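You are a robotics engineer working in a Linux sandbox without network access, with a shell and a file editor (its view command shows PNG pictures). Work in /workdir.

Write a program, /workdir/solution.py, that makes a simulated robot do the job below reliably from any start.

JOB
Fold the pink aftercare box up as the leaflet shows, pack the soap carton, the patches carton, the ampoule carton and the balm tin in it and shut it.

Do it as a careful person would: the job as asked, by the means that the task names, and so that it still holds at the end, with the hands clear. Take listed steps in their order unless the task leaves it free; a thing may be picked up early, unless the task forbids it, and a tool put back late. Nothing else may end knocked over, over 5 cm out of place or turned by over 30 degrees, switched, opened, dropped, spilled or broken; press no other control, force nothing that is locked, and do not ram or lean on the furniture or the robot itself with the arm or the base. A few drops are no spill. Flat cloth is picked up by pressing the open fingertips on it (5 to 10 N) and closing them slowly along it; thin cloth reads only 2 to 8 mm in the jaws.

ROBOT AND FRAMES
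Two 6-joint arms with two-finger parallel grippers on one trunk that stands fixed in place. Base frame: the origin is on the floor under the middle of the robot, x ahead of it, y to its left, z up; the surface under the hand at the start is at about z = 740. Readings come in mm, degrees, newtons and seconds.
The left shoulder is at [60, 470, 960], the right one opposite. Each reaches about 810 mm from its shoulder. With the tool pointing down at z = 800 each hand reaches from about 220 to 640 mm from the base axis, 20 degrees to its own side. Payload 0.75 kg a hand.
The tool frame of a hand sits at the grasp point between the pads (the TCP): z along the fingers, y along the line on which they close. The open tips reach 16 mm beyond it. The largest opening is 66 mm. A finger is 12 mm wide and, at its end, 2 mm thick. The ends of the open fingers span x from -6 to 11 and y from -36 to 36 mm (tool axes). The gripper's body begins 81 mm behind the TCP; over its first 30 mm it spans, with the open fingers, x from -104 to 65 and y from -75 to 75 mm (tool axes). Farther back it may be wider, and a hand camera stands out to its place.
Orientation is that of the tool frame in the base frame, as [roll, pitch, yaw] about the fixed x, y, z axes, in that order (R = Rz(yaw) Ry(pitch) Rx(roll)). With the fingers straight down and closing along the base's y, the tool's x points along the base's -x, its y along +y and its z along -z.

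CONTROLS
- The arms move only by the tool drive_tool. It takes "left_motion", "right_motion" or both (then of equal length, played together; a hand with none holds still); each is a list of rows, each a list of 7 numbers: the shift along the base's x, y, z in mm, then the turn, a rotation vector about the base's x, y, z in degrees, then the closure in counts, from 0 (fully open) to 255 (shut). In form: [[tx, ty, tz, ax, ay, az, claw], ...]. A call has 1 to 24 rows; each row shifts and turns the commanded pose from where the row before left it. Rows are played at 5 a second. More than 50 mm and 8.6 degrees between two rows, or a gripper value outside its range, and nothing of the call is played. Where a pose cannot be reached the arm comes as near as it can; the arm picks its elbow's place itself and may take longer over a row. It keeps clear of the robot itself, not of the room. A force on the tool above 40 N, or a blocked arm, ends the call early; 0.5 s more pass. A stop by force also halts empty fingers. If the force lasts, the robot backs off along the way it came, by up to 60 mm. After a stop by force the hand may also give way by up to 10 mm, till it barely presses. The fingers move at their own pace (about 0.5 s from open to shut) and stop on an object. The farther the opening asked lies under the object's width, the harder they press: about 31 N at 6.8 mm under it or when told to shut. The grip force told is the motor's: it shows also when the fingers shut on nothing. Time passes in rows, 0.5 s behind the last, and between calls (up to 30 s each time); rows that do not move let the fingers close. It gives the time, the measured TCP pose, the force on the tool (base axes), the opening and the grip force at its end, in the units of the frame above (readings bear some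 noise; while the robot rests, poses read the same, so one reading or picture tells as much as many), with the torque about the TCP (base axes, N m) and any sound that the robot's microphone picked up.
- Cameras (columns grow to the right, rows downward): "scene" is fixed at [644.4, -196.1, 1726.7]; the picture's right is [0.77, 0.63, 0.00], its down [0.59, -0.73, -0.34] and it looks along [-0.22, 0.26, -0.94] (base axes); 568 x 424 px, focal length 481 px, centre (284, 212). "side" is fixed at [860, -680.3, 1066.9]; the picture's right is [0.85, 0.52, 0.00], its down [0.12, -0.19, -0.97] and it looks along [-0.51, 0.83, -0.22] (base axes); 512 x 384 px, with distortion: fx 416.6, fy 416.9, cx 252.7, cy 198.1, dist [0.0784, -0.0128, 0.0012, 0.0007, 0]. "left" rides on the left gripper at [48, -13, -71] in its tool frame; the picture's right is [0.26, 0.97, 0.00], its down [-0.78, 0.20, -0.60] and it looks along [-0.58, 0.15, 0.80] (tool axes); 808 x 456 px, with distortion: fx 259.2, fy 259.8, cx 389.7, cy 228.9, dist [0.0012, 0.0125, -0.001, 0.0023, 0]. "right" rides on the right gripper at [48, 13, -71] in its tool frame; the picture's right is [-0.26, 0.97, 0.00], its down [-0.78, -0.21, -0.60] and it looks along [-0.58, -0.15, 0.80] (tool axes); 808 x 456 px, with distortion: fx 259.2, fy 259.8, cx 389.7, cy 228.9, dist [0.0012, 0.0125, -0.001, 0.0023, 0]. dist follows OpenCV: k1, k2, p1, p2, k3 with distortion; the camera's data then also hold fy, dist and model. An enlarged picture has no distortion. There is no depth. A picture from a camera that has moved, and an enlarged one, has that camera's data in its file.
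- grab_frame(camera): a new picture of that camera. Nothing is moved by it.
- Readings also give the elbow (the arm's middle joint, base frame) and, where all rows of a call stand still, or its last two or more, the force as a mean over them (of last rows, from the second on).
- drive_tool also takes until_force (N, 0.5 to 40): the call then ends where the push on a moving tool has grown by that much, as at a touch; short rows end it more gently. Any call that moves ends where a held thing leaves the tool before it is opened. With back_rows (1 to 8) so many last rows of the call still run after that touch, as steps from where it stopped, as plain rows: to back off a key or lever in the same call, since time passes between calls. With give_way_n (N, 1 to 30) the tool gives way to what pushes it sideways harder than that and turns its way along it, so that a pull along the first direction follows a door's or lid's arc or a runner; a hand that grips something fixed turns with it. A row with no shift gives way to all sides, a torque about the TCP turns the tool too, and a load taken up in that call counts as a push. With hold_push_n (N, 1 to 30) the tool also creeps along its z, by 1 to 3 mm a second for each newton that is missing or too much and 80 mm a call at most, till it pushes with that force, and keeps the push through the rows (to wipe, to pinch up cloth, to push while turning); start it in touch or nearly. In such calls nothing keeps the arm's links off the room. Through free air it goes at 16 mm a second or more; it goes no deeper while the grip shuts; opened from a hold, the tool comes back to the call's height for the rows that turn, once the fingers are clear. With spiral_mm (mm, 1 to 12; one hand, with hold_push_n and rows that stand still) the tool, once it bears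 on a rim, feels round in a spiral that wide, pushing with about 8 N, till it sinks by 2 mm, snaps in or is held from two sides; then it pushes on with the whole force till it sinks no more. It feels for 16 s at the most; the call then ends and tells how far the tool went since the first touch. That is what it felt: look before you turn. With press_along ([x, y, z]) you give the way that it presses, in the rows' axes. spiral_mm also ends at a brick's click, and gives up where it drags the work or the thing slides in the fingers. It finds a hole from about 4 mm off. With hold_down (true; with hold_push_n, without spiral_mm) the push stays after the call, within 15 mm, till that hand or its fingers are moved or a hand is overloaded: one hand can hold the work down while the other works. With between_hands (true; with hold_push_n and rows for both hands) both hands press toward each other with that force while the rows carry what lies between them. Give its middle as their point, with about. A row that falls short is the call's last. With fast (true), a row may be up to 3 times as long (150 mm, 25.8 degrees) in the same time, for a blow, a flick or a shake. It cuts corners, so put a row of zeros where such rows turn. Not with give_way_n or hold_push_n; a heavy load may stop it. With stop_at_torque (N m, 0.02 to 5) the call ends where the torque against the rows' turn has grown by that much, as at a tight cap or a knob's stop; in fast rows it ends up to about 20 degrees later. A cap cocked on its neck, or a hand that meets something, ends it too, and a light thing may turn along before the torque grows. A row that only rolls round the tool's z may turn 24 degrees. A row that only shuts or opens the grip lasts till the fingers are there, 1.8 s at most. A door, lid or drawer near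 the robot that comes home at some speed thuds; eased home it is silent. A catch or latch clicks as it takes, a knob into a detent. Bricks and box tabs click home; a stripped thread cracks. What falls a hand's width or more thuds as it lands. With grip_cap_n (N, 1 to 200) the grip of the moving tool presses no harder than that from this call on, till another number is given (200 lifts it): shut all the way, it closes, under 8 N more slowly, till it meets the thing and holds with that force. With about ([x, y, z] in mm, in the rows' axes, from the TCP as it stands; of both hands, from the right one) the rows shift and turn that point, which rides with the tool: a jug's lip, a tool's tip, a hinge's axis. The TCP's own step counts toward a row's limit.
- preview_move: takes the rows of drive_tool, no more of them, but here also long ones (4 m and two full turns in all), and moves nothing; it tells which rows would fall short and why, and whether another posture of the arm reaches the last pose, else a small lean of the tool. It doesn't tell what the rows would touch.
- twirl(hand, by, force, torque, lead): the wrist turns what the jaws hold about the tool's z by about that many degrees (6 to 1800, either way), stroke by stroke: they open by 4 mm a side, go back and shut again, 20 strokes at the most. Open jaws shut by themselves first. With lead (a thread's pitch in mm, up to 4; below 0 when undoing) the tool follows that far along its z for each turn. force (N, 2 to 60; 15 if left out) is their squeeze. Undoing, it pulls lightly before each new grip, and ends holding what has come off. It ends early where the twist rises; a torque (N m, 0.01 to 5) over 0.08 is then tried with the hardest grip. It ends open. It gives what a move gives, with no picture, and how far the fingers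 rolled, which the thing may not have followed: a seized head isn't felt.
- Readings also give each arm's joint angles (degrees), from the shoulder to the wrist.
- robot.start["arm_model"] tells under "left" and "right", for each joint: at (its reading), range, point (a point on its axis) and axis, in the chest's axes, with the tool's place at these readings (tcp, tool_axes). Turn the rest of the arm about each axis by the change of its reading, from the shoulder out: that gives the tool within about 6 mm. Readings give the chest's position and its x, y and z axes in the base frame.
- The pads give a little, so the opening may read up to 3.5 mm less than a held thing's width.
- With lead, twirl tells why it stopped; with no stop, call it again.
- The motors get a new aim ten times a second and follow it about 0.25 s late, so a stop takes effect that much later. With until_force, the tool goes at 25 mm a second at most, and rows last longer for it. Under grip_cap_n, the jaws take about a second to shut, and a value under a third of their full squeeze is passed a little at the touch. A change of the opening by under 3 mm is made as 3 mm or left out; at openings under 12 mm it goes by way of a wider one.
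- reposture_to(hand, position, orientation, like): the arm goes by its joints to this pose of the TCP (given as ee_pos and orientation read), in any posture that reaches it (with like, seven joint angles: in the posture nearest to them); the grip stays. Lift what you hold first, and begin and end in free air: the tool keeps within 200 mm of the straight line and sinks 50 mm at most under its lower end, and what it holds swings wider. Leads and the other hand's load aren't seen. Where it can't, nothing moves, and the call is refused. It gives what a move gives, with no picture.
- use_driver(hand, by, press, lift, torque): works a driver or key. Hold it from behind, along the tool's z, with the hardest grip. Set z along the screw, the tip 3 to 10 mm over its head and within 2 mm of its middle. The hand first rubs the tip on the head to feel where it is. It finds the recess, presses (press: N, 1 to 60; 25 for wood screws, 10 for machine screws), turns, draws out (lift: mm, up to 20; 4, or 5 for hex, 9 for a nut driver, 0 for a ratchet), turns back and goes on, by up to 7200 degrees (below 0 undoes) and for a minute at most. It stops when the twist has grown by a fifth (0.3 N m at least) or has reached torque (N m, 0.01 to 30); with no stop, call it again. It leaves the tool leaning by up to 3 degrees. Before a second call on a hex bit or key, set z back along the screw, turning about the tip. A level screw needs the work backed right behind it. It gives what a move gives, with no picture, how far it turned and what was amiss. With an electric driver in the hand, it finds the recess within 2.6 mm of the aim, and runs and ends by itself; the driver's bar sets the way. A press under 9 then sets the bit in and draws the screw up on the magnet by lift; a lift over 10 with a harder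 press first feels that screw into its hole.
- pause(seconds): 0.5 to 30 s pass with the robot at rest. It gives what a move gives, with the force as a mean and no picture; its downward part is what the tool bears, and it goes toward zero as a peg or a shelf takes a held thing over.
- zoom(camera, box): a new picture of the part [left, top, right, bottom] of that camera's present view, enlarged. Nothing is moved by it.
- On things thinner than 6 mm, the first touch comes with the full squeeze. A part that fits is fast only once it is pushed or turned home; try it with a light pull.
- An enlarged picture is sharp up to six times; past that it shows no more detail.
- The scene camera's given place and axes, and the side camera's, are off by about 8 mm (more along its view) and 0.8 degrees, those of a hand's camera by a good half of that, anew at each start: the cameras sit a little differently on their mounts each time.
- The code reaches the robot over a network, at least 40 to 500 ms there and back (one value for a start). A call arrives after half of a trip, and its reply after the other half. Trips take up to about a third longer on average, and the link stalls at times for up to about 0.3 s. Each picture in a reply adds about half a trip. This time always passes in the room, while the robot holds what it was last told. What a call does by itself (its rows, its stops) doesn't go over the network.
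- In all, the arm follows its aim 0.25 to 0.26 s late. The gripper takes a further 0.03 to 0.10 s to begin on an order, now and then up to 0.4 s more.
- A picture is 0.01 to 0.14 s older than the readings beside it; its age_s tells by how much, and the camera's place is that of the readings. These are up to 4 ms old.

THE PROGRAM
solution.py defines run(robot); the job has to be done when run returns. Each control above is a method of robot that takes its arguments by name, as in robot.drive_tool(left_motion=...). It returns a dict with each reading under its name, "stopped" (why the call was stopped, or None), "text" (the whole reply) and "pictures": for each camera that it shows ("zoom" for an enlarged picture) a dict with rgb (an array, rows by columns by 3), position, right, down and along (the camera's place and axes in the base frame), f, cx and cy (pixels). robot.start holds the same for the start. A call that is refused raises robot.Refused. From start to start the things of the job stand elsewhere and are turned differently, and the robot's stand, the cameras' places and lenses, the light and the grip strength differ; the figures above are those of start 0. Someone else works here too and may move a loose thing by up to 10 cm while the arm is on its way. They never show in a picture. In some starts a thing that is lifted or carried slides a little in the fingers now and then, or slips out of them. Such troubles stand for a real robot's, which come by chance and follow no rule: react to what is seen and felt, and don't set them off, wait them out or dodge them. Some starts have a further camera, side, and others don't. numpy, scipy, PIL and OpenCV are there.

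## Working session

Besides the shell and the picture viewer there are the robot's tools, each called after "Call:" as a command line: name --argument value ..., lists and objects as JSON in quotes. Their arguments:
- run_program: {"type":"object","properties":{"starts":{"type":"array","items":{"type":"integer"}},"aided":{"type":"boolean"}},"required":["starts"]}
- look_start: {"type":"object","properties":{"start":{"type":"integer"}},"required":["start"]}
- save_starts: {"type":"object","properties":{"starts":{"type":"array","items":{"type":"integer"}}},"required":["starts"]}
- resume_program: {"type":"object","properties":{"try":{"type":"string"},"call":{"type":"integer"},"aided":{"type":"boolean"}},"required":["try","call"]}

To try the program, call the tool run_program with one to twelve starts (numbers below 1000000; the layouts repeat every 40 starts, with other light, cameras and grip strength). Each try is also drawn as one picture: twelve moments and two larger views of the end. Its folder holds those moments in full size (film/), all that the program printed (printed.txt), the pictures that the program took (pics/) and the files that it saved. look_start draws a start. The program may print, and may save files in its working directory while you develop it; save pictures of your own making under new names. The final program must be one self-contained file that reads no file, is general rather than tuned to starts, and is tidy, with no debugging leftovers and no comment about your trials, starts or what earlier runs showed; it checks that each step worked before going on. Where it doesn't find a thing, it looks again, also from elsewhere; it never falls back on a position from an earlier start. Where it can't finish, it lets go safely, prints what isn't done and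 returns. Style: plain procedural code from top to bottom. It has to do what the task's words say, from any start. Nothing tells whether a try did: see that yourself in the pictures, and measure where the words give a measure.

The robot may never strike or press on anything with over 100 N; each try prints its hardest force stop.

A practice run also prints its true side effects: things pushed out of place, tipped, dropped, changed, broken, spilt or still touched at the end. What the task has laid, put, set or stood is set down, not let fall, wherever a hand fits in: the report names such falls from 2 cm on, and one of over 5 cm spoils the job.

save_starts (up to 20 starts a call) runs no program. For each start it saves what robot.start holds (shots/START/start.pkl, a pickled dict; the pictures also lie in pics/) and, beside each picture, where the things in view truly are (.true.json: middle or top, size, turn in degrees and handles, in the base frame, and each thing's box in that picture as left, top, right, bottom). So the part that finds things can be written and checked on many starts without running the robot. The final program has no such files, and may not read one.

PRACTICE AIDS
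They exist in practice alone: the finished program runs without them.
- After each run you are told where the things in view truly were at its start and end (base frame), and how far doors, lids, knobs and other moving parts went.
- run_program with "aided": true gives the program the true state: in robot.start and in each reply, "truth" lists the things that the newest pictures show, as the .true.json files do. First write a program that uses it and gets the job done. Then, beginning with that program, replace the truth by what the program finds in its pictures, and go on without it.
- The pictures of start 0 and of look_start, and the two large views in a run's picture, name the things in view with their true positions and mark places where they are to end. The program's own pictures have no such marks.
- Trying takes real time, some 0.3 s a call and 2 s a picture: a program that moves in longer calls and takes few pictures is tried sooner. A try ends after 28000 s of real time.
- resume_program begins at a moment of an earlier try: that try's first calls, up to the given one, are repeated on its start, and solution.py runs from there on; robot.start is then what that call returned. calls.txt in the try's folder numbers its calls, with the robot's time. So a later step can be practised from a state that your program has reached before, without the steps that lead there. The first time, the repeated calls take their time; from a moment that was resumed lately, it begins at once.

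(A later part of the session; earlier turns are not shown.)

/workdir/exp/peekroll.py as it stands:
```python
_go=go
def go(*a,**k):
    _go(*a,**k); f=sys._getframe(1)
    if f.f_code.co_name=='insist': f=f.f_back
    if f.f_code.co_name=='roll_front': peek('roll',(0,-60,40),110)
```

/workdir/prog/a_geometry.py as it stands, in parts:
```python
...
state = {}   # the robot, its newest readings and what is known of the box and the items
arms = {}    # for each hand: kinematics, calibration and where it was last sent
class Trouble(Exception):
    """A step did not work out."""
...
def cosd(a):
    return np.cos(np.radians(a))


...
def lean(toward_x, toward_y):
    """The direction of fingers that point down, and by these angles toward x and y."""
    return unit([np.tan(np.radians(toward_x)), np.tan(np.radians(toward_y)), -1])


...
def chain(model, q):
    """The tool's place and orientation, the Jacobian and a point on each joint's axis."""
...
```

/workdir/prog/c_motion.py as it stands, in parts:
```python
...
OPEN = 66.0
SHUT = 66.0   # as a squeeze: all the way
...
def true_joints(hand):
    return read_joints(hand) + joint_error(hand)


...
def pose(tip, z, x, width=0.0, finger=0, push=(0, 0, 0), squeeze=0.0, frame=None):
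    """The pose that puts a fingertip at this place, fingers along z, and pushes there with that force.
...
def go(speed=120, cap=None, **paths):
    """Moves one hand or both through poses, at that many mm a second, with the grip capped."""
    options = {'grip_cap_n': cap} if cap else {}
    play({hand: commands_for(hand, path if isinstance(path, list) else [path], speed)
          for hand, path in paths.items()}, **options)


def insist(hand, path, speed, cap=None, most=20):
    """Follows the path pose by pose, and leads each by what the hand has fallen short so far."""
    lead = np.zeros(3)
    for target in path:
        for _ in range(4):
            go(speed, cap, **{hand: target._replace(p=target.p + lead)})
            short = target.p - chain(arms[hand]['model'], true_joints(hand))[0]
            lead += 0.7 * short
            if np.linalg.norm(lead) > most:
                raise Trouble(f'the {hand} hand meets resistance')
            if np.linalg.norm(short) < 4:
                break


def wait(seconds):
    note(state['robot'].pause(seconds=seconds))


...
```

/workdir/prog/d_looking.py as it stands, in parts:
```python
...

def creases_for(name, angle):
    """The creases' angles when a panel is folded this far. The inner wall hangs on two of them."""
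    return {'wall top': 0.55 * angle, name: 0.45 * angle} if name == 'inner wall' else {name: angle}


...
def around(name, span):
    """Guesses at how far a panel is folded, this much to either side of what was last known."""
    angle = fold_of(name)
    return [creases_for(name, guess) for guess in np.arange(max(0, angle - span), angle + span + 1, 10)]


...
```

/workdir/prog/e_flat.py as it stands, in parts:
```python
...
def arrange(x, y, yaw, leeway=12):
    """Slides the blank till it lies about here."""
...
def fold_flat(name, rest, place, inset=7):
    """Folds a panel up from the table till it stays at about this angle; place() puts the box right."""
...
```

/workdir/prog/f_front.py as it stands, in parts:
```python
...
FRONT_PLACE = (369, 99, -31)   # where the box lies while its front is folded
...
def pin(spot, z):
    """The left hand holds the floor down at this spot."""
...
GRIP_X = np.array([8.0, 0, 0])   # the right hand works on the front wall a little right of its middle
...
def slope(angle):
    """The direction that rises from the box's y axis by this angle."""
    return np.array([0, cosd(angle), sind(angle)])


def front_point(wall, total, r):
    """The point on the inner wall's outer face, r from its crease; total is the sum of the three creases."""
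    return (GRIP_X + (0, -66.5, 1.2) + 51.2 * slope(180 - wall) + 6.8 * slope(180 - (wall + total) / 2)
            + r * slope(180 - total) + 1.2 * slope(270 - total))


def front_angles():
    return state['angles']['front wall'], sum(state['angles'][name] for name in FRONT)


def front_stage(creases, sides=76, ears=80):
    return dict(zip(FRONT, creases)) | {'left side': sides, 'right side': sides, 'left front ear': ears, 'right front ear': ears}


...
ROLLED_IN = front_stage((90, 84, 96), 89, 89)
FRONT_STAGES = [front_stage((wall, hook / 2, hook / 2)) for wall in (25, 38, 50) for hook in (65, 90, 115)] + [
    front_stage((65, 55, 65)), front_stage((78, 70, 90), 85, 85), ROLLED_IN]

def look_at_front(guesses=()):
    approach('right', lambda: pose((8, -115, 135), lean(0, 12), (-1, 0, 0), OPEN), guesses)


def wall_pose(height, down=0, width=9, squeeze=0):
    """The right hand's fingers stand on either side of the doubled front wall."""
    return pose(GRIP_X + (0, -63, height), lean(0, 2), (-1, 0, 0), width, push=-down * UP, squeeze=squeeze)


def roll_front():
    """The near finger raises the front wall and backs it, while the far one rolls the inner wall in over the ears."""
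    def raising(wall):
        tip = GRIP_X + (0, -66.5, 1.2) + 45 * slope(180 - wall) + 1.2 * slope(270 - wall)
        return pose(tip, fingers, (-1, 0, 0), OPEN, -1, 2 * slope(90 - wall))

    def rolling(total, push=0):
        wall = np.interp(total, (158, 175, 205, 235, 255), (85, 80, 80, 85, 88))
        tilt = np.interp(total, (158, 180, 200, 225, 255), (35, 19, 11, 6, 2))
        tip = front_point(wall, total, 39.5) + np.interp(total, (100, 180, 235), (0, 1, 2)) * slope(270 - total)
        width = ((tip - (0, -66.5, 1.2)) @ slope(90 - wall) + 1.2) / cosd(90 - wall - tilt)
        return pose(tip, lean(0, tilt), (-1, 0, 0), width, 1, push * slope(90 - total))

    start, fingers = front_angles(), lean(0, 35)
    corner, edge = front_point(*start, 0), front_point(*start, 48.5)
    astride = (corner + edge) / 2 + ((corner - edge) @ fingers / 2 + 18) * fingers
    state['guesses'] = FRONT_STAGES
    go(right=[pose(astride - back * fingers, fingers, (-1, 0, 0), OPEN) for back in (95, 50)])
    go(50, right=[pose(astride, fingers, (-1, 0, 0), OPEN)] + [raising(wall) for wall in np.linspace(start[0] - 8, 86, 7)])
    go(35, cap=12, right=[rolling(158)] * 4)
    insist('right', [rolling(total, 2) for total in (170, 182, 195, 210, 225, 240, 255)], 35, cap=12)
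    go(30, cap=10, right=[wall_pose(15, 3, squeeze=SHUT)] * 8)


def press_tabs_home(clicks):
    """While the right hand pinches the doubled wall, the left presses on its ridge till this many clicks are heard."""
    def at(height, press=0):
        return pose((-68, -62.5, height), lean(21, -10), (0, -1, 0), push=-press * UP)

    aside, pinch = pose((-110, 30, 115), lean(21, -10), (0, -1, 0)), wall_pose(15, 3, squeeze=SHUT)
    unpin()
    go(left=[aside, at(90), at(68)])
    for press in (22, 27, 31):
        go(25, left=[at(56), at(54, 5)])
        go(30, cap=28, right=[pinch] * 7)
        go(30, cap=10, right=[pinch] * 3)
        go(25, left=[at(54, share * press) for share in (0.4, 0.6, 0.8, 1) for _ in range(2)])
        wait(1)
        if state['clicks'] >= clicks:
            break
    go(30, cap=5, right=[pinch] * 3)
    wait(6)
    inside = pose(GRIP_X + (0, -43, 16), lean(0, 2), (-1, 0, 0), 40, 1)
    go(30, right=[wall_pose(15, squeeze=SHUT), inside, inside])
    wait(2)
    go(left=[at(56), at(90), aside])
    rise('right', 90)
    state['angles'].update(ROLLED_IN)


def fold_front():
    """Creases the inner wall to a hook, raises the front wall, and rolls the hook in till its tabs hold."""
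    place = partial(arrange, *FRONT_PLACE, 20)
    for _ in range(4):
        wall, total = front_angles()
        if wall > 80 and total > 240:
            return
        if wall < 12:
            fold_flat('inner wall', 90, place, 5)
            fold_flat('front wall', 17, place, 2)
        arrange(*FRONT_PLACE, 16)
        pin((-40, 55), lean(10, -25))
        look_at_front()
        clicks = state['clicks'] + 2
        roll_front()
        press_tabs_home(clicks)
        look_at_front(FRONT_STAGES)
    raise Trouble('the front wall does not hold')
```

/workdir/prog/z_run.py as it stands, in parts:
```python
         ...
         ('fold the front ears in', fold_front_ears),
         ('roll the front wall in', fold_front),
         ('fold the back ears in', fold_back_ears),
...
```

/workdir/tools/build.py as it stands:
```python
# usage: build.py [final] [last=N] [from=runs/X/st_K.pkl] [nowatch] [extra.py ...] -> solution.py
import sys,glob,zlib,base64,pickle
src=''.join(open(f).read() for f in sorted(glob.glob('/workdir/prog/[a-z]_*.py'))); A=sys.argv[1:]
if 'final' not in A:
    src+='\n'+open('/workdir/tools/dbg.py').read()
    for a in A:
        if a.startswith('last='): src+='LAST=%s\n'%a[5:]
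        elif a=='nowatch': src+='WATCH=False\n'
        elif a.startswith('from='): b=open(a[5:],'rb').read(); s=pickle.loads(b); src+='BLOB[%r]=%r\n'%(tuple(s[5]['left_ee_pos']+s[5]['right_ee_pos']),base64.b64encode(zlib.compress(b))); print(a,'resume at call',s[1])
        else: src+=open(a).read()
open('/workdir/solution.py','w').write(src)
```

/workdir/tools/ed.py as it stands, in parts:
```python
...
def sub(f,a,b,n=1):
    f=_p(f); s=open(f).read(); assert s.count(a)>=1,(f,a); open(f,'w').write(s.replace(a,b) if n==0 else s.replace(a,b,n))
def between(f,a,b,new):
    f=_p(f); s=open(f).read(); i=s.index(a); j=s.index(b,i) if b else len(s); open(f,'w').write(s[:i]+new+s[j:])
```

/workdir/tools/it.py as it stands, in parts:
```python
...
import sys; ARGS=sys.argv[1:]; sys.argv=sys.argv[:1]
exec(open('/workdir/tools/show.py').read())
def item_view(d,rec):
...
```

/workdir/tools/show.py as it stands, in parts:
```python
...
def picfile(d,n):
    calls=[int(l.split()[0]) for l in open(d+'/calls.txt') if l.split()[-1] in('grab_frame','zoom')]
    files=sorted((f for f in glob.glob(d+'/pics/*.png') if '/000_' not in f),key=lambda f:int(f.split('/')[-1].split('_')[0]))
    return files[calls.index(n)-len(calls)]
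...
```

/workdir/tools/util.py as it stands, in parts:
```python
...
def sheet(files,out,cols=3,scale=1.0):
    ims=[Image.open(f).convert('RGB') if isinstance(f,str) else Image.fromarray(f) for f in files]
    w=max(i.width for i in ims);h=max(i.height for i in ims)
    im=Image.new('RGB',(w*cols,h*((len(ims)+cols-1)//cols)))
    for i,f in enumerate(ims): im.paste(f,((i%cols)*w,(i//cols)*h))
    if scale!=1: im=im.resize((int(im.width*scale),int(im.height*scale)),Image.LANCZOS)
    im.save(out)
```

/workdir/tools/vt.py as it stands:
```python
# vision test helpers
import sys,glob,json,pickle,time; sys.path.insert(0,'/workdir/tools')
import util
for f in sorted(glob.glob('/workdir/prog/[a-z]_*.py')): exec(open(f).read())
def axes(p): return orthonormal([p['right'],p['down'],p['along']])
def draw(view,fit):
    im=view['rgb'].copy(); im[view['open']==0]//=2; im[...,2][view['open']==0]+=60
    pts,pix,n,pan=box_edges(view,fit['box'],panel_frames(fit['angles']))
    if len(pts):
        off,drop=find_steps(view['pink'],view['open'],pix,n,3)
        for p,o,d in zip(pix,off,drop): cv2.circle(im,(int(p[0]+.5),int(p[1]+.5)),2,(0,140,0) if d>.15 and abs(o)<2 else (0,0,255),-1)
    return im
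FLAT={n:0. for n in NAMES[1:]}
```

```bash
cd /workdir && cat runs/061_start12/log.txt | cut -c1-230; grep -n "roll_front" runs/061_start12/trace.txt | head -30
```

```text
STEP 4 roll the front wall in call 278 t 544
 look 281 fold_flat l   96/0.99/0.8 [375.0, 99.0, -32.0] err [3.0, -6.0, -1.0] nudge 0.2 wt=-0(0) iw=-0(-0)
   ~ catch_edge 289 wt3 rfe80 lfe80 rs72 ls72 [362.0, 103.0, -31.0, 0.0]
   catch_edge 291 inner wall 5 -> False 
 look 294 fold_flat l   96/0.99/1.1 [375.0, 99.0, -30.0] err [3.0, -7.0, -1.0] nudge 0.1 wt=3(4) iw=2(-0)
   ~ catch_edge 302 iw16 wt40 rfe79 lfe80 rs72 ls72 [372.0, 106.0, -29.0, 0.0]
   catch_edge 304 inner wall 5 -> True 
 look 307 fold_flat l   92/0.98/0.8 [376.0, 102.0, -30.0] err [4.0, -4.0, -1.0] nudge 0.2 wt=13(18) iw=10(2)
   ~ bend_panel 315 iw15 wt48 rfe79 lfe80 ls72 rs72 [374.0, 110.0, -30.0, 0.0]
   bend_panel 317 inner wall 10.4 95.1 ->  
 look 320 fold_flat l   94/0.99/1.2 [377.0, 108.0, -31.0] err [2.0, -3.0, -1.0] nudge 0.3 wt=19(24) iw=14(4)
   ~ bend_panel 329 iw14 wt60 lfe79 rfe79 ls72 rs72 [378.0, 119.0, -30.0, 0.0]
   bend_panel 334 inner wall 14.7 103.5 ->  
 look 337 fold_flat l   99/0.99/1.3 [385.0, 117.0, -30.0] err [3.0, -4.0, -1.0] nudge 0.2 wt=21(32) iw=15(5)
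   ~ bend_panel 346 iw13 wt97 rfe79 lfe79 rs72 ls72 [381.0, 121.0, -30.0, 0.0]
   bend_panel 348 inner wall 16.7 107.2 ->  
 look 353 slide_blank l   106/1.00/1.1 [384.0, 117.0, -30.0] err [1.0, -5.0, -1.0] nudge 0.0 
   slide_blank 358 ->  
 look 361 arrange l   104/1.00/1.3 [371.0, 99.0, -31.0] err [2.0, -5.0, -1.0] nudge 0.0 wt=34(55) iw=28(6)
 look 365 fold_flat l   91/0.98/1.5 [374.0, 97.0, -31.0] err [5.0, -7.0, -1.0] nudge 0.2 wt=35(55) iw=26(6)
   ~ bend_panel 374 iw11 wt131 rfe84 lfe84 rs72 ls72 [369.0, 103.0, -30.0, 0.0]
   bend_panel 376 inner wall 33.6 139.8 ->  
 look 379 fold_flat l   100/0.99/1.3 [375.0, 96.0, -31.0] err [5.0, -7.0, -1.0] nudge 0.1 wt=48(76) iw=36(6)
   ~ bend_panel 388 iw12 wt142 rfe90 lfe90 rs72 ls72 [370.0, 103.0, -30.0, 0.0]
   bend_panel 390 inner wall 53.3 153.0 ->  
 look 393 fold_flat l   98/0.98/1.4 [377.0, 99.0, -31.0] err [5.0, -6.0, -1.0] nudge 0.1 wt=51(85) iw=42(6)
 look 396 fold_flat l   95/0.96/0.9 [375.0, 99.0, -31.0] err [3.0, -6.0, -1.0] nudge 0.1 fw=6(-0) wt=50(85) iw=41(6)
   ~ catch_edge 404 fw48 iw4 wt92 rfe82 lfe83 rs72 ls72 [372.0, 105.0, -30.0, 0.0]
   catch_edge 406 front wall 2 -> True 
 look 409 fold_flat l   99/0.85/0.9 [375.0, 100.0, -31.0] err [3.0, -5.0, -1.0] nudge 0.2 fw=45(25) wt=50(85) iw=40(5)
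 look 412 pin l   158/0.99/0.8 [373.0, 97.0, -31.0] err [1.0, -8.0, -1.0] nudge 0.0 iw=40(5)
 look 417 fold_front r   105/0.75/1.3 [367.0, 91.0, -31.0] err [-6.0, -13.0, -1.0] nudge 0.4 wt=49(85) iw=39(5)
   ~ roll 419 iw5 wt85 ls72 fw25 rfe80 lfe80 [373.0, 104.0, -30.0, 0.0]
   ~ roll 421 iw5 wt97 fw54 rfe103 ls72 lfe103 rs73 [373.0, 104.0, -30.0, 0.0]
   ~ roll 423 iw5 wt99 fw46 rfe93 ls73 lfe94 rs73 [373.0, 104.0, -30.0, 0.0]
   ~ roll 425 iw6 wt103 fw36 rfe86 ls73 lfe87 rs74 [373.0, 104.0, -30.0, 0.0]
   ~ roll 427 iw6 wt107 fw35 rfe94 ls75 lfe94 rs76 [373.0, 104.0, -30.0, 0.0]
   ~ roll 429 iw5 wt115 fw34 rfe105 ls81 lfe106 rs82 [373.0, 105.0, -30.0, 0.0]
   ~ roll 431 iw3 wt117 fw34 rfe107 ls81 lfe108 rs82 [373.0, 105.0, -30.0, 0.0]
   ~ roll 433 wt119 fw34 rfe107 ls81 lfe108 rs82 [373.0, 105.0, -30.0, 0.0]
   ~ roll 435 wt121 fw34 rfe107 ls81 lfe108 rs82 [373.0, 105.0, -30.0, 0.0]
PRINT 435 Could not roll the front wall in: the right hand meets resistance
 look 446 find_box l   272/0.98/0.6 [376.0, 112.0, -31.0] err [3.0, -6.0, -1.0] nudge 0.1 ls=76(76) rs=76(77) lfe=80(80) rfe=80(80) fw=27(24) wt=52(85) iw=45(6)
 look 450 pin l   157/0.99/0.8 [374.0, 111.0, -31.0] err [1.0, -7.0, -1.0] nudge 0.1 iw=45(6)
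 look 455 fold_front r   167/0.98/1.1 [377.0, 114.0, -31.0] err [4.0, -4.0, -1.0] nudge 0.4 wt=51(85) iw=43(6)
   ~ roll 457 iw6 wt85 ls76 fw24 rfe80 lfe80 [373.0, 118.0, -30.0, 0.0]
   ~ roll 459 iw5 wt70 fw82 rfe100 ls76 lfe101 rs77 [374.0, 118.0, -30.0, 0.0]
   ~ roll 461 iw6 wt76 fw74 rfe92 ls78 lfe93 rs78 [374.0, 118.0, -30.0, 0.0]
   ~ roll 463 iw9 wt82 fw73 rfe96 ls81 lfe97 rs81 [374.0, 118.0, -29.0, 0.0]
   ~ roll 465 iw10 wt89 fw73 rfe99 ls86 lfe100 rs86 [374.0, 118.0, -29.0, 0.0]
   ~ roll 467 iw10 wt93 fw75 rfe101 ls88 lfe103 rs88 [374.0, 118.0, -29.0, 0.0]
   ~ roll 469 iw13 wt94 fw74 rfe100 ls90 lfe101 rs90 [374.0, 118.0, -29.0, 0.0]
   ~ roll 471 iw14 wt93 fw74 rfe100 ls90 lfe101 rs90 [374.0, 118.0, -29.0, 0.0]
   ~ roll 473 iw15 wt92 fw74 rfe100 lfe101 ls90 rs90 [374.0, 118.0, -29.0, 0.0]
   ~ roll 475 iw15 wt92 fw74 rfe98 lfe99 ls90 rs90 [374.0, 118.0, -29.0, 0.0]
   ~ roll 477 iw15 wt92 fw74 rfe96 lfe97 ls90 rs90 [374.0, 118.0, -30.0, 0.0]
   ~ roll 479 iw16 wt92 fw73 rfe89 lfe89 ls90 rs90 [374.0, 118.0, -30.0, 0.0]
PRINT 479 Could not roll the front wall in: the right hand meets resistance
 look 490 find_box l   243/0.86/0.7 [373.0, 115.0, -30.0] err [2.0, -7.0, -1.0] nudge 0.2 ls=75(76) rs=74(76) lfe=79(80) rfe=80(80) fw=58(40) wt=40(78) iw=37(4)
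 look 493 slide_blank l   105/1.00/1.2 [371.0, 117.0, -30.0] err [0.0, -5.0, -1.0] nudge 0.1 
   slide_blank 498 ->  
 look 501 arrange l   105/1.00/1.1 [370.0, 97.0, -31.0] err [1.0, -5.0, -1.0] nudge 0.1 fw=58(39) wt=40(78) iw=37(4)
 look 505 pin l   160/1.00/0.8 [371.0, 94.0, -31.0] err [2.0, -8.0, -1.0] nudge 0.0 fw=58(39) iw=37(4)
 look 510 fold_front r   115/0.85/1.3 [359.0, 89.0, -32.0] err [-10.0, -13.0, -2.0] nudge 0.9 fw=53(39) wt=38(78) iw=35(4)
   ~ roll 512 iw4 wt78 ls76 fw39 rfe80 lfe80 [369.0, 102.0, -30.0, 0.0]
   ~ roll 514 iw4 wt81 fw73 ls76 rfe100 lfe100 rs76 [369.0, 102.0, -30.0, 0.0]
   ~ roll 516 iw4 wt82 fw67 rfe90 ls76 lfe90 rs76 [369.0, 102.0, -30.0, 0.0]
   ~ roll 518 iw2 wt85 fw63 rfe86 ls76 lfe86 rs77 [369.0, 102.0, -30.0, 0.0]
   ~ roll 520 wt96 fw62 rfe93 ls80 lfe93 rs80 [369.0, 102.0, -30.0, 0.0]
   ~ roll 522 iw-3 wt98 fw62 rfe93 ls80 lfe93 rs80 [369.0, 102.0, -30.0, 0.0]
   ~ roll 524 iw-3 wt98 fw62 rfe93 ls80 lfe93 rs80 [369.0, 102.0, -30.0, 0.0]
   ~ roll 526 iw-7 wt104 fw62 rfe96 ls82 lfe97 rs82 [370.0, 102.0, -30.0, 0.0]
PRINT 526 Could not roll the front wall in: the right hand meets resistance
 look 537 find_box l   279/0.97/0.6 [366.0, 96.0, -31.0] err [2.0, -9.0, -1.0] nudge 0.4 ls=76(76) rs=75(77) lfe=79(80) rfe=79(80) fw=48(40) wt=41(85) iw=37(-1)
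 look 541 pin l   159/1.00/0.8 [365.0, 97.0, -31.0] err [1.0, -8.0, -1.0] nudge 0.1 fw=48(40) iw=37(-1)
 look 546 fold_front r   129/0.95/1.3 [359.0, 96.0, -31.0] err [-5.0, -8.0, -1.0] nudge 0.4 fw=48(40) wt=43(85) iw=39(-1)
   ~ roll 548 wt85 ls76 fw40 rfe80 lfe80 [364.0, 104.0, -30.0, 0.0]
   ~ roll 550 wt72 fw82 rfe99 ls76 lfe99 rs76 [364.0, 104.0, -30.0, 0.0]
   ~ roll 552 wt70 fw77 rfe91 ls76 lfe91 rs76 [364.0, 104.0, -30.0, 0.0]
   ~ roll 554 wt77 fw76 rfe94 ls78 lfe94 rs78 [364.0, 104.0, -30.0, 0.0]
   ~ roll 556 wt77 fw76 rfe94 ls78 lfe94 rs78 [364.0, 104.0, -30.0, 0.0]
   ~ roll 558 wt77 fw76 rfe93 ls78 lfe93 rs78 [364.0, 104.0, -30.0, 0.0]
   ~ roll 560 wt76 fw77 rfe94 ls78 lfe94 rs78 [365.0, 104.0, -30.0, 0.0]
   ~ roll 562 iw3 wt80 fw79 rfe98 ls80 lfe98 rs80 [365.0, 104.0, -30.0, 0.0]
PRINT 562 Could not roll the front wall in: the right hand meets resistance
GAVE UP
118:418 roll_front  r [7.8, -104.6, 84.3] off [-0.2, -0.0, 1.1] F [2.0, -4.0, 2.0] w 66.0/66 g 0.1
119:420 roll_front  r [7.1, -41.7, 70.2] off [-0.9, 2.0, 5.1] F [-0.0, -12.0, 6.0] w 66.0/66 g 0.1
120:422 roll_front  r [7.8, -51.6, 64.2] off [-0.2, -0.2, 3.6] F [-1.0, 4.0, 0.0] w 48.4/49 g 0.4
121:424 roll_front  r [7.2, -53.7, 58.5] off [-0.8, -0.8, 2.7] F [-1.0, -9.0, 6.0] w 48.6/48 g 0.5
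122:426 roll_front  r [7.0, -52.7, 53.1] off [-1.5, -0.0, 4.6] F [-1.0, -11.0, 8.0] w 46.0/46 g 1.0
123:428 roll_front  r [7.0, -52.5, 46.5] off [-2.1, 0.2, 6.8] F [-2.0, -14.0, 10.0] w 43.6/44 g 1.8
124:430 roll_front  r [7.0, -52.5, 45.2] off [-2.7, 0.7, 15.9] F [-0.0, -19.0, 20.0] w 41.2/40 g 4.6
125:432 roll_front  r [7.0, -52.2, 45.0] off [-3.3, 1.2, 22.7] F [-0.0, -12.0, 26.0] w 41.2/40 g 5.0
126:434 roll_front  r [7.1, -51.9, 44.7] off [-3.8, 1.9, 29.2] F [-0.0, -11.0, 34.0] w 41.8/40 g 5.9
144:456 roll_front  r [8.8, -117.9, 68.2] off [0.8, -1.3, -0.2] F [1.0, -5.0, 2.0] w 66.0/66 g 0.1
145:458 roll_front  r [8.3, -46.8, 62.7] off [0.3, -2.9, -2.1] F [-0.0, -12.0, 1.0] w 66.0/66 g 0.6
146:460 roll_front  r [9.0, -54.5, 58.2] off [1.0, -2.8, -2.2] F [-0.0, 3.0, -0.0] w 59.0/49 g 9.6
147:462 roll_front  r [8.7, -53.9, 54.9] off [0.7, -1.0, -0.8] F [-1.0, -4.0, 3.0] w 57.2/48 g 9.7
148:464 roll_front  r [8.2, -52.7, 51.1] off [0.8, -0.1, 0.1] F [1.0, -6.0, 3.0] w 56.0/46 g 9.6
149:466 roll_front  r [8.3, -51.1, 48.9] off [1.1, 1.5, 5.3] F [1.0, -10.0, 7.0] w 55.8/44 g 9.9
150:468 roll_front  r [8.3, -50.9, 44.3] off [1.3, 2.8, 4.4] F [-0.0, 7.0, 9.0] w 55.2/44 g 8.0
151:470 roll_front  r [8.4, -50.8, 42.6] off [1.6, 4.1, 11.6] F [0.0, -10.0, 11.0] w 55.2/40 g 10.4
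152:472 roll_front  r [8.5, -49.6, 38.4] off [2.0, 6.6, 12.6] F [0.0, 2.0, 10.0] w 55.2/40 g 10.6
153:474 roll_front  r [8.3, -50.1, 35.4] off [2.2, 8.1, 11.8] F [1.0, 12.0, 4.0] w 53.6/40 g 9.1
154:476 roll_front  r [8.4, -50.6, 32.0] off [2.6, 9.5, 16.2] F [0.0, -5.0, 10.0] w 52.4/34 g 9.2
155:478 roll_front  r [8.4, -51.4, 31.5] off [2.8, 10.1, 18.9] F [0.0, 8.0, 3.0] w 52.4/34 g 9.7
182:511 roll_front  r [7.4, -98.4, 88.0] off [-0.5, -0.9, -1.3] F [-1.0, -5.0, 1.0] w 65.6/66 g 0.0
183:513 roll_front  r [9.2, -39.6, 72.5] off [1.2, 3.9, 7.4] F [-1.0, -10.0, 6.0] w 65.6/66 g 0.3
184:515 roll_front  r [9.5, -49.9, 66.6] off [1.5, 1.5, 6.0] F [-1.0, 5.0, 1.0] w 48.4/49 g 0.1
185:517 roll_front  r [8.5, -50.7, 62.4] off [0.6, 2.1, 6.6] F [-0.0, -10.0, 9.0] w 48.4/48 g 0.1
186:519 roll_front  r [8.6, -51.0, 61.0] off [1.0, 3.1, 9.8] F [0.0, -5.0, 18.0] w 48.2/48 g 0.1
187:521 roll_front  r [8.7, -51.2, 60.8] off [1.6, 4.0, 13.1] F [1.0, -5.0, 18.0] w 48.2/48 g 0.0
188:523 roll_front  r [8.7, -51.2, 60.7] off [2.1, 4.9, 16.5] F [1.0, -8.0, 20.0] w 48.2/48 g 0.0
189:525 roll_front  r [8.0, -49.9, 57.6] off [1.9, 7.3, 22.0] F [2.0, -13.0, 20.0] w 45.4/46 g 0.3
207:547 roll_front  r [9.5, -100.9, 87.0] off [1.5, -0.0, 0.5] F [2.0, -6.0, 1.0] w 65.4/66 g 0.0
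```

```bash
cd /workdir && cat tools/show.py; ls runs/061_start12/pics | head -60 | tr '\n' ' '; cat runs/061_start12/calls.txt | sed -n '1,3p'
```

```text
# show.py run_dir n1 n2 ... : replays looks offline with the present vision code -> /tmp/a.png
exec(open('/workdir/tools/vt.py').read())
SHORT={n:''.join(w[0] for w in n.split()) for n in NAMES[1:]}; SHORT.update(lid='lid',flap='fl')
def picfile(d,n):
    calls=[int(l.split()[0]) for l in open(d+'/calls.txt') if l.split()[-1] in('grab_frame','zoom')]
    files=sorted((f for f in glob.glob(d+'/pics/*.png') if '/000_' not in f),key=lambda f:int(f.split('/')[-1].split('_')[0]))
    return files[calls.index(n)-len(calls)]
def replay(d,rec):
    h=rec['hand']; pic=util.load(picfile(d,rec['n'])); got={}
    class Rb:
        def grab_frame(s,camera): return {'pictures':{camera:pic}}
        def pause(s,seconds): return {**rec['readings'],'text':''}
    state.update(clicks=0,robot=Rb(),readings=rec['readings'],box=rec['box'],angles=dict(rec['angles']),estimate=rec['estimate'].copy(),covariance=rec['covariance'].copy(),calibrated=rec['calibrated'])
    arms['right']=dict(holds=None); arms[h]=dict(model=rec['model'],mount=rec['mount'],holds=None); g=globals(); sb=g['see_box']
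    def spy(view,*a): got['view']=view; got.setdefault('fits',[]).append(sb(view,*a)); return got['fits'][-1]
    g['see_box']=spy; G=rec['doubt']
    if isinstance(G,dict): G=[x for k,s in G.items() for x in around(k,s)]
    rec['doubt']={k:1 for x in G for k in x}
    try: ok=look(h,G,rec['still'])
    finally: g['see_box']=sb
    fit=got['fits'][-1 if ok else 0]; T=rec['truth']; b=T.get('box'); A=fit['angles']
    err=np.array([*(state['box'][1][:2]-b['centre'][:2]),yaw_of(state['box'][0])-b['yaw']]) if b and ok else np.zeros(3)
    line=f"{d[-11:]} {rec['n']} {h[0]} {'ok' if ok else 'FAIL'} {len(got['fits'])} {fit['found']}/{fit['share']:.2f}/{fit['sure']:.1f} err {err.round(1).tolist()} "+' '.join(f"{SHORT[k]}={A[k]:.0f}({T.get(k,np.nan):.0f})~{fit['spread'][k]:.1f}" for k in A if k in rec['doubt'] or abs(A[k]-T.get(k,A[k]))>5)
    return ok,got['view'],fit,err,line
if __name__=='__main__' and len(sys.argv)>1:
    ims=[]
    for a in sys.argv[1:]:
        if '_' in a: d='/workdir/runs/'+a; L={r['n']:r for r in pickle.load(open(d+'/looks.pkl','rb'))}; continue
        ok,v,fit,err,line=replay(d,L[int(a)]); print(line); ims.append(draw(v,fit))
    util.sheet(ims,'/tmp/a.png',2 if len(ims)<5 else 3,1.0 if len(ims)<5 else 0.66)
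325_left.json 325_left.png 333_zoom.json 333_zoom.png 339_left.json 339_left.png 347_zoom.json 347_zoom.png 352_left.json 352_left.png 361_zoom.json 361_zoom.png 366_left.json 366_left.png 376_zoom.json 376_zoom.png 384_left.json 384_left.png 394_zoom.json 394_zoom.png 401_left.json 401_left.png 410_left.json 410_left.png 414_left.json 414_left.png 423_zoom.json 423_zoom.png 428_left.json 428_left.png 438_zoom.json 438_zoom.png 443_left.json 443_left.png 446_left.json 446_left.png 455_zoom.json 455_zoom.png 460_left.json 460_left.png 463_left.json 463_left.png 468_right.json 468_right.png 470_zoom.json 470_zoom.png 472_zoom.json 472_zoom.png 474_zoom.json 474_zoom.png 476_zoom.json 476_zoom.png 478_zoom.json 478_zoom.png 481_zoom.json 481_zoom.png 483_zoom.json 483_zoom.png 485_zoom.json 485_zoom.png 1 1.4 s reposture_to
2 2.8 s reposture_to
3 5.7 s drive_tool
```

```bash
cd /workdir && cat > tools/pics.py <<'E'
# pics.py run n1 n2 ... : sheet of the pictures taken at these (program) call numbers -> /tmp/a.png
import sys; A=sys.argv[1:]; sys.argv=sys.argv[:1]
exec(open('/workdir/tools/show.py').read())
ims=[]
for a in A:
    if '_' in a: d='/workdir/runs/'+a; continue
    im=cv2.imread(picfile(d,int(a)))[:,:,::-1].copy(); im=cv2.resize(im,(520,int(520*im.shape[0]/im.shape[1]))); cv2.putText(im,a,(5,20),0,.7,(255,0,0),2); ims.append(im)
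util.sheet(ims,'/tmp/a.png',2 if len(ims)<5 else 3,1.0)
E
python tools/pics.py 061_start12 419 421 425 457 459 461 465 469 479
```

```text
(no output)
```

View /tmp/a.png

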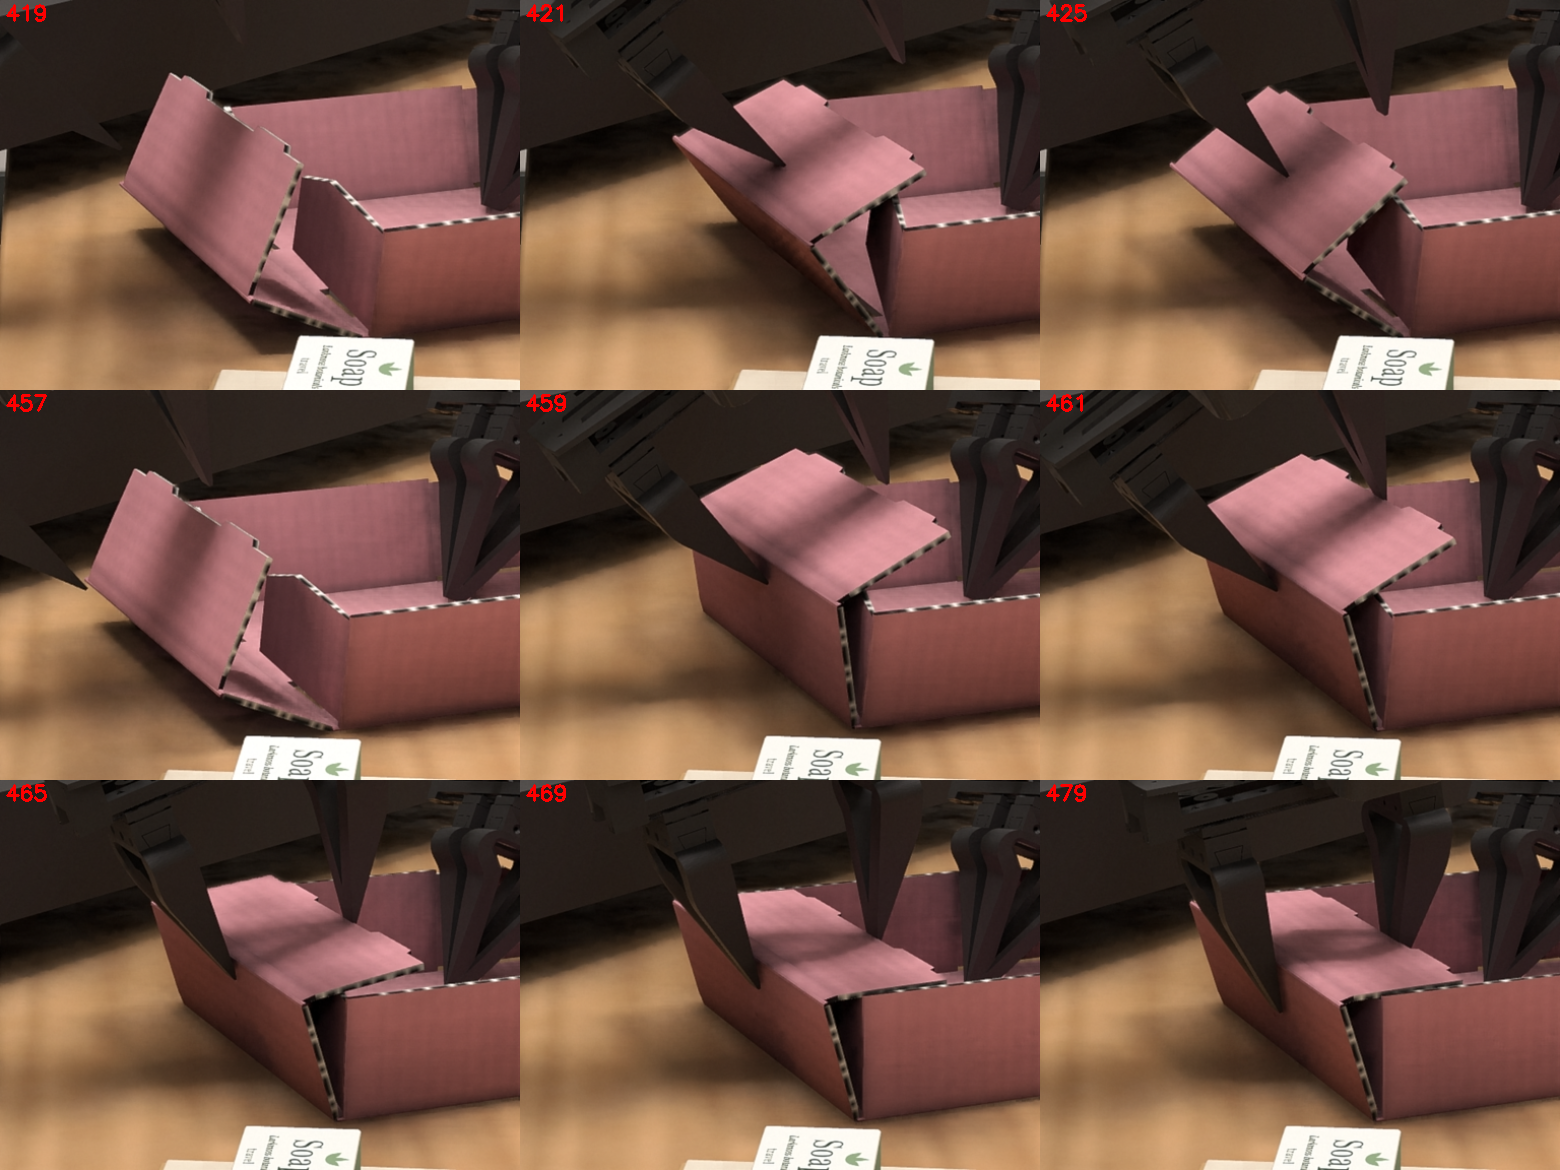

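```bash
cd /workdir && for s in 12 4; do grep -E "STEP|bend_panel|fold_ear" runs/059_start$s/log.txt | cut -c1-150 | sed -n '1,26p'; echo; done; for d in runs/057_start* runs/056_start*; do echo $d; grep -E "~ " $d/log.txt | grep -E "roll|press_tabs|hook|raise" | head -3 | cut -c1-120; grep -c click $d/log.txt; done
```

```text
STEP 0 find the blank call 2 t 3
STEP 1 fold the left side up call 45 t 79
   ~ bend_panel 92 ls74 [368.0, 168.0, -29.0, 0.0]
   bend_panel 94 left side 13.9 102.9 ->  
   ~ bend_panel 106 ls115 [376.0, 163.0, -29.0, 0.0]
   bend_panel 108 left side 20.4 115.9 ->  
   ~ bend_panel 119 ls131 [380.0, 161.0, -29.0, 0.0]
   bend_panel 121 left side 35.8 138.0 ->  
STEP 2 fold the right side up call 124 t 234
   ~ bend_panel 185 rs84 ls76 [350.0, 166.0, -26.0, 0.0]
   bend_panel 189 right side 13.3 101.6 ->  
   ~ bend_panel 229 rs132 ls76 [356.0, 165.0, -31.0, 0.0]
   bend_panel 232 right side 24.8 124.5 ->  
STEP 3 fold the front ears in call 235 t 450
 look 256 fold_ear r   139/0.91/0.5 [375.0, 101.0, -32.0] err [4.0, -4.0, -1.0] nudge 0.1 rfe=1(-0)
   ~ fold_ear 260 rfe137 rs72 ls76 [371.0, 105.0, -31.0, 0.0]
 look 264 fold_ear r   151/0.92/0.9 [376.0, 101.0, -32.0] err [5.0, -4.0, -1.0] nudge 0.2 rfe=80(80)
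 look 267 fold_ear r   222/0.95/0.6 [373.0, 103.0, -32.0] err [2.0, -2.0, -1.0] nudge 0.2 lfe=-0(-0)
   ~ fold_ear 271 lfe138 ls71 rfe80 rs72 [371.0, 105.0, -31.0, 0.0]
 look 275 fold_ear r   227/0.95/0.4 [374.0, 104.0, -32.0] err [3.0, -1.0, -1.0] nudge 0.1 lfe=80(80)
STEP 4 roll the front wall in call 278 t 544

STEP 0 find the blank call 2 t 3
STEP 1 fold the left side up call 44 t 76
   ~ bend_panel 81 ls78 [375.0, 164.0, -34.0, 0.0]
   bend_panel 83 left side 13.5 102.0 ->  
   ~ bend_panel 98 ls118 [385.0, 157.0, -35.0, 0.0]
   bend_panel 100 left side 21.5 118.1 ->  
   ~ bend_panel 111 ls133 [389.0, 155.0, -35.0, 0.0]
   bend_panel 113 left side 35.8 138.0 ->  
STEP 2 fold the right side up call 116 t 215
   ~ bend_panel 176 rs109 ls77 [379.0, 160.0, -36.0, 0.0]
   bend_panel 178 right side 16.0 107.1 ->  
   ~ bend_panel 190 rs138 rfe-7 rbe-7 ls77 [379.0, 159.0, -36.0, 0.0]
   bend_panel 194 right side 35.5 138.0 ->  
STEP 3 fold the front ears in call 197 t 378
 look 229 fold_ear r   158/0.95/0.5 [373.0, 94.0, -32.0] err [-4.0, 0.0, 1.0] nudge 0.3 rfe=-0(-1)
   ~ fold_ear 233 rfe135 rs78 ls77 [377.0, 93.0, -33.0, 0.0]
 look 237 fold_ear r   168/0.94/0.9 [374.0, 95.0, -32.0] err [-3.0, 2.0, 1.0] nudge 0.2 rfe=78(78)
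 look 240 fold_ear r   231/0.90/0.5 [372.0, 96.0, -32.0] err [-5.0, 3.0, 1.0] nudge 0.2 lfe=-1(-1)
   ~ fold_ear 244 lfe136 ls74 rfe78 rs78 [378.0, 93.0, -33.0, 0.0]
 look 248 fold_ear r   235/0.85/0.5 [373.0, 97.0, -32.0] err [-5.0, 4.0, 1.0] nudge 0.3 lfe=79(79)
STEP 4 roll the front wall in call 251 t 487

runs/057_start0
0
runs/057_start11
0
runs/057_start17
0
runs/057_start22
   ~ raise_front 332 iw40 lbe-10 wt49 ls82 fw93 rfe111 lfe111 rs82 [386.0, 99.0, -33.0, 0.0]
   ~ roll 339 iw21 lbe-10 wt25 ls83 fw53 rfe82 lfe82 [386.0, 99.0, -33.0, 0.0]
   ~ roll 341 iw22 wt27 lbe-10 ls82 fw68 rfe85 lfe85 [386.0, 99.0, -33.0, 0.0]
0
runs/057_start3
0
runs/057_start6
0
runs/056_start0
   ~ raise_front 294 ls72 rfe77 lfe78 rs76 wt8 iw32 [386.0, 104.0, -32.0, 0.0]
   ~ raise_front 322 iw74 wt23 ls72 fw71 rfe91 lfe98 rs75 [385.0, 104.0, -33.0, 0.0]
   ~ roll_front 330 wt18 iw72 fw88 ls76 rfe111 lfe116 rs77 [385.0, 104.0, -33.0, 0.0]
0
runs/056_start3
0
runs/056_start5
   ~ raise_front 268 iw39 wt42 ls74 fw80 rfe90 lfe96 rs77 [372.0, 103.0, -30.0, 0.0]
   ~ roll_front 276 wt41 iw41 fw92 rfe108 ls78 lfe114 rs79 [373.0, 103.0, -30.0, 0.0]
   ~ press_tabs_home 288 fw90 iw101 wt79 lfe90 rfe90 ls89 rs89 [372.0, 101.0, -31.0, 0.0]
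1
runs/056_start6
   ~ raise_front 282 iw29 wt29 ls74 fw94 rfe106 lfe106 rs75 [381.0, 99.0, -31.0, 0.0]
   ~ roll_front 290 wt40 iw32 fw97 ls76 rfe123 lfe121 rs75 [381.0, 99.0, -31.0, 0.0]
0
```

```bash
cd /workdir && for s in 0 11 17 22 3 6; do echo == $s; grep -A200 "STEP 3" runs/057_start$s/log.txt | grep -E "~ |PRINT|GAVE|STEP|TEXT" | cut -c1-130 | head -9; done
```

```text
== 0
== 11
STEP 3 fold the front ears in call 250 t 481
   ~ fold_ear 286 rfe139 rs84 lbe-6 ls84 rbe-12 [383.0, 96.0, -33.0, 0.0]
   ~ fold_ear 297 lfe20 ls99 lbe-6 rs81 rbe-12 rfe81 [390.0, 104.0, -36.0, 0.0]
   ~ fold_ear 305 lfe75 lbe-6 ls92 rfe81 rs81 rbe-12 [401.0, 118.0, -40.0, 0.0]
  TEXT 310 ['stopped in row 6 (right hand): the force on the tool passed its limit at 46 N (the readings are from after the stop);
   ~ trouble 311 lfe44 lbe-6 ls93 rs81 rbe-12 [401.0, 113.0, -37.0, 0.0]
GAVE UP
== 17
STEP 3 fold the front ears in call 236 t 488
   ~ fold_ear 261 rfe135 rs81 lbe-10 ls86 rbe-12 [376.0, 104.0, -34.0, 0.0]
   ~ fold_ear 272 lfe135 ls82 lbe-10 rfe79 rbe-12 rs81 [376.0, 103.0, -34.0, 0.0]
STEP 4 a call 279 t 590
   ~ catch_edge 290 iw17 wt34 lfe79 rfe79 ls82 rs81 lbe-10 rbe-12 [377.0, 103.0, -34.0, 0.0]
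STEP 5 b call 297 t 632
   ~ rais 305 iw14 lbe-10 wt34 ls78 fw64 rfe83 lfe83 rs79 [383.0, 99.0, -34.0, 0.0]
   ~ rais 307 iw13 lbe-10 wt33 ls78 fw84 rfe88 lfe88 rs79 [383.0, 99.0, -34.0, 0.0]
   ~ rais 309 iw19 lbe-10 wt37 ls79 fw92 rfe99 lfe98 rs79 [384.0, 99.0, -34.0, 0.0]
== 22
STEP 3 fold the front ears in call 210 t 385
   ~ fold_ear 235 rfe140 rs81 lbe-9 ls86 rbe-11 [372.0, 99.0, -33.0, 0.0]
   ~ fold_ear 246 lfe74 ls92 lbe-9 rfe81 rbe-11 rs81 [378.0, 117.0, -43.0, 0.0]
   ~ fold_ear 254 lfe137 ls82 lbe-9 rfe81 rbe-10 rs81 [378.0, 114.0, -42.0, 0.0]
STEP 4 a call 261 t 497
   ~ catch_edge 306 iw39 wt17 rfe81 lfe80 rs81 ls82 rbe-10 lbe-9 [379.0, 102.0, -33.0, 0.0]
STEP 5 b call 313 t 595
   ~ rais 321 iw31 lbe-10 wt17 ls78 fw69 rfe84 lfe84 rs80 [385.0, 98.0, -33.0, 0.0]
   ~ rais 323 iw31 lbe-10 wt17 ls78 fw87 rfe89 lfe89 rs80 [385.0, 98.0, -33.0, 0.0]
== 3
STEP 3 fold the front ears in call 231 t 456
   ~ fold_ear 256 rfe136 rs83 lbe-11 ls86 rbe-12 [368.0, 93.0, -34.0, 0.0]
   ~ fold_ear 267 lfe74 lbe-11 ls92 rfe79 rs82 rbe-12 [374.0, 109.0, -43.0, 0.0]
   ~ fold_ear 275 lfe133 ls82 lbe-11 rfe79 rs82 rbe-12 [374.0, 108.0, -43.0, 0.0]
STEP 4 a call 282 t 575
   ~ catch_edge 316 iw17 wt36 rfe79 lfe77 rs82 ls82 rbe-12 [368.0, 95.0, -35.0, 0.0]
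STEP 5 b call 323 t 660
   ~ rais 331 iw15 lbe-11 ls77 wt43 fw58 rfe82 lfe80 rs80 [377.0, 93.0, -34.0, 0.0]
   ~ rais 333 iw16 lbe-11 ls77 wt69 fw62 rfe83 lfe81 rs80 [377.0, 93.0, -34.0, 0.0]
== 6
STEP 3 fold the front ears in call 194 t 360
   ~ fold_ear 219 rfe135 rs82 lbe-8 ls85 rbe-8 [372.0, 103.0, -32.0, 0.0]
   ~ fold_ear 230 lfe75 ls92 lbe-8 rfe79 rbe-8 rs80 [376.0, 121.0, -42.0, 0.0]
   ~ fold_ear 238 lfe136 ls80 lbe-8 rfe79 rbe-8 rs80 [376.0, 119.0, -42.0, 0.0]
STEP 4 a call 245 t 468
   ~ catch_edge 290 iw17 wt34 rfe78 lfe79 rs80 ls80 rbe-8 lbe-8 [372.0, 105.0, -33.0, 0.0]
STEP 5 b call 297 t 563
   ~ rais 305 iw13 lbe-8 wt32 ls76 fw66 rfe83 lfe82 rs78 [378.0, 101.0, -34.0, 0.0]
   ~ rais 307 iw12 lbe-8 wt31 ls76 fw86 rfe89 lfe89 rs78 [378.0, 101.0, -34.0, 0.0]
```

```bash
cd /workdir && cat tools/ed.py
python - <<'E'
exec(open('/workdir/tools/ed.py').read())
sub('d_looking.py','''def creases_for(name, angle):
    """The creases' angles when a panel is folded this far. The inner wall hangs on two of them."""
    return {'wall top': 0.55 * angle, name: 0.45 * angle} if name == 'inner wall' else {name: angle}
''','''def creases_for(name, angle, share=0.92):
    """The creases' angles when a panel is folded this far. The inner wall hangs on two, which share the angle."""
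    return {'wall top': share * angle, name: (1 - share) * angle} if name == 'inner wall' else {name: angle}
''')
sub('d_looking.py','''    return [creases_for(name, guess) for guess in np.arange(max(0, angle - span), angle + span + 1, 10)]
''','''    return [creases_for(name, guess, share) for guess in np.arange(max(0, angle - span), angle + span + 1, 10)
            for share in ((0.92, 0.55) if name == 'inner wall' else (1,))]
''')
between('c_motion.py','def insist(','def wait(','''def insist(hand, path, speed, cap=None, within=4, most=20):
    """Follows the path pose by pose, and leads each by what the hand has fallen short so far."""
    lead = np.zeros(3)
    for target in path:
        for _ in range(4):
            go(speed, cap, **{hand: target._replace(p=target.p + lead)})
            short = target.p - chain(arms[hand]['model'], true_joints(hand))[0]
            lead += 0.7 * short
            if np.linalg.norm(lead) > most:
                raise Trouble(f'the {hand} hand meets resistance')
            if np.linalg.norm(short) < within:
                break


''')
between('f_front.py','def roll_front(','def press_tabs_home(','''def roll_front():
    """The near finger raises the front wall and backs it, while the far one rolls the inner wall in over the ears.

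    The hook drags the ears inward as it passes over them, so the wall goes a little too far and comes back.
    """
    def raising(wall, width=OPEN):
        tip = GRIP_X + (0, -66.5, 1.2) + 45 * slope(180 - wall) + 1.2 * slope(270 - wall)
        return pose(tip, fingers, (-1, 0, 0), width, -1, np.interp(wall, (25, 90), (1, 4)) * slope(90 - wall))

    def rolling(total, wall=88):
        tilt = np.interp(total, (180, 200, 225, 255), (19, 11, 6, 2))
        tip = front_point(wall, total, 37) + np.interp(total, (180, 235), (0, 2)) * slope(270 - total)
        width = ((tip - (0, -66.5, 1.2)) @ slope(90 - wall) + 1.2) / cosd(90 - wall - tilt)
        return pose(tip, lean(0, tilt), (-1, 0, 0), width, 1, (0, 3, -3))

    start, fingers = front_angles(), lean(0, 35)
    corner, edge = front_point(*start, 0), front_point(*start, 48.5)
    astride = (corner + edge) / 2 + ((corner - edge) @ fingers / 2 + 18) * fingers
    state['guesses'] = FRONT_STAGES
    go(right=[pose(astride - back * fingers, fingers, (-1, 0, 0), OPEN) for back in (95, 50)])
    go(50, right=[pose(astride, fingers, (-1, 0, 0), OPEN)] + [raising(wall) for wall in np.linspace(start[0] - 8, 85, 7)])
    insist('right', [raising(93)], 35, within=1.5)
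    go(35, cap=12, right=[raising(93, 46), raising(89, 46)])
    insist('right', [rolling(total) for total in (180, 195, 210, 225, 240, 255)], 35, within=3)
    go(30, cap=10, right=[wall_pose(15, 3, squeeze=SHUT)] * 8)


''')
between('f_front.py','def fold_front():','    raise Trouble(\'the front wall does not hold\')','''def crease_front():
    """Bends the inner wall to a hook, and lifts the front wall off the table."""
    place = partial(arrange, *FRONT_PLACE, 20)
    fold_flat('inner wall', 88, place)
    fold_flat('front wall', 17, place, 2)


def fold_front():
    """Raises the front wall, and rolls the hook in till its tabs hold."""
    for _ in range(4):
        wall, total = front_angles()
        if wall > 80 and total > 240:
            return
        if wall < 12:
            crease_front()
        arrange(*FRONT_PLACE, 16)
        pin((-40, 55), lean(10, -25))
        look_at_front(FRONT_STAGES)
        clicks = state['clicks'] + 2
        roll_front()
        press_tabs_home(clicks)
        look_at_front(FRONT_STAGES)
''')
sub('f_front.py','''FRONT_STAGES = [front_stage((wall, hook / 2, hook / 2)) for wall in (25, 38, 50) for hook in (65, 90, 115)] + [
    front_stage((65, 55, 65)), front_stage((78, 70, 90), 85, 85), ROLLED_IN]''','''FRONT_STAGES = [front_stage((wall, 80, inner)) for wall in (25, 38, 50) for inner in (5, 25, 45)] + [
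    front_stage((65, 75, 55)), front_stage((78, 75, 90), 85, 85), ROLLED_IN]''')
sub('z_run.py',"""         ('roll the front wall in', fold_front),""","""         ('crease the front wall', crease_front),
         ('roll the front wall in', fold_front),""")
E
python tools/build.py from=runs/059_start4/st_4.pkl from=runs/059_start12/st_4.pkl last=5 exp/peekroll.py; grep -n "insist" prog/*.py | cut -c1-170
```

```text
import os
def _p(f): return '/workdir/'+f if os.path.exists('/workdir/'+f) else '/workdir/prog/'+f
def sub(f,a,b,n=1):
    f=_p(f); s=open(f).read(); assert s.count(a)>=1,(f,a); open(f,'w').write(s.replace(a,b) if n==0 else s.replace(a,b,n))
def between(f,a,b,new):
    f=_p(f); s=open(f).read(); i=s.index(a); j=s.index(b,i) if b else len(s); open(f,'w').write(s[:i]+new+s[j:])
from=runs/059_start4/st_4.pkl resume at call 251
from=runs/059_start12/st_4.pkl resume at call 278
prog/c_motion.py:176:def insist(hand, path, speed, cap=None, within=4, most=20):
prog/f_front.py:134:    insist('right', [raising(93)], 35, within=1.5)
prog/f_front.py:136:    insist('right', [rolling(total) for total in (180, 195, 210, 225, 240, 255)], 35, within=3)
```

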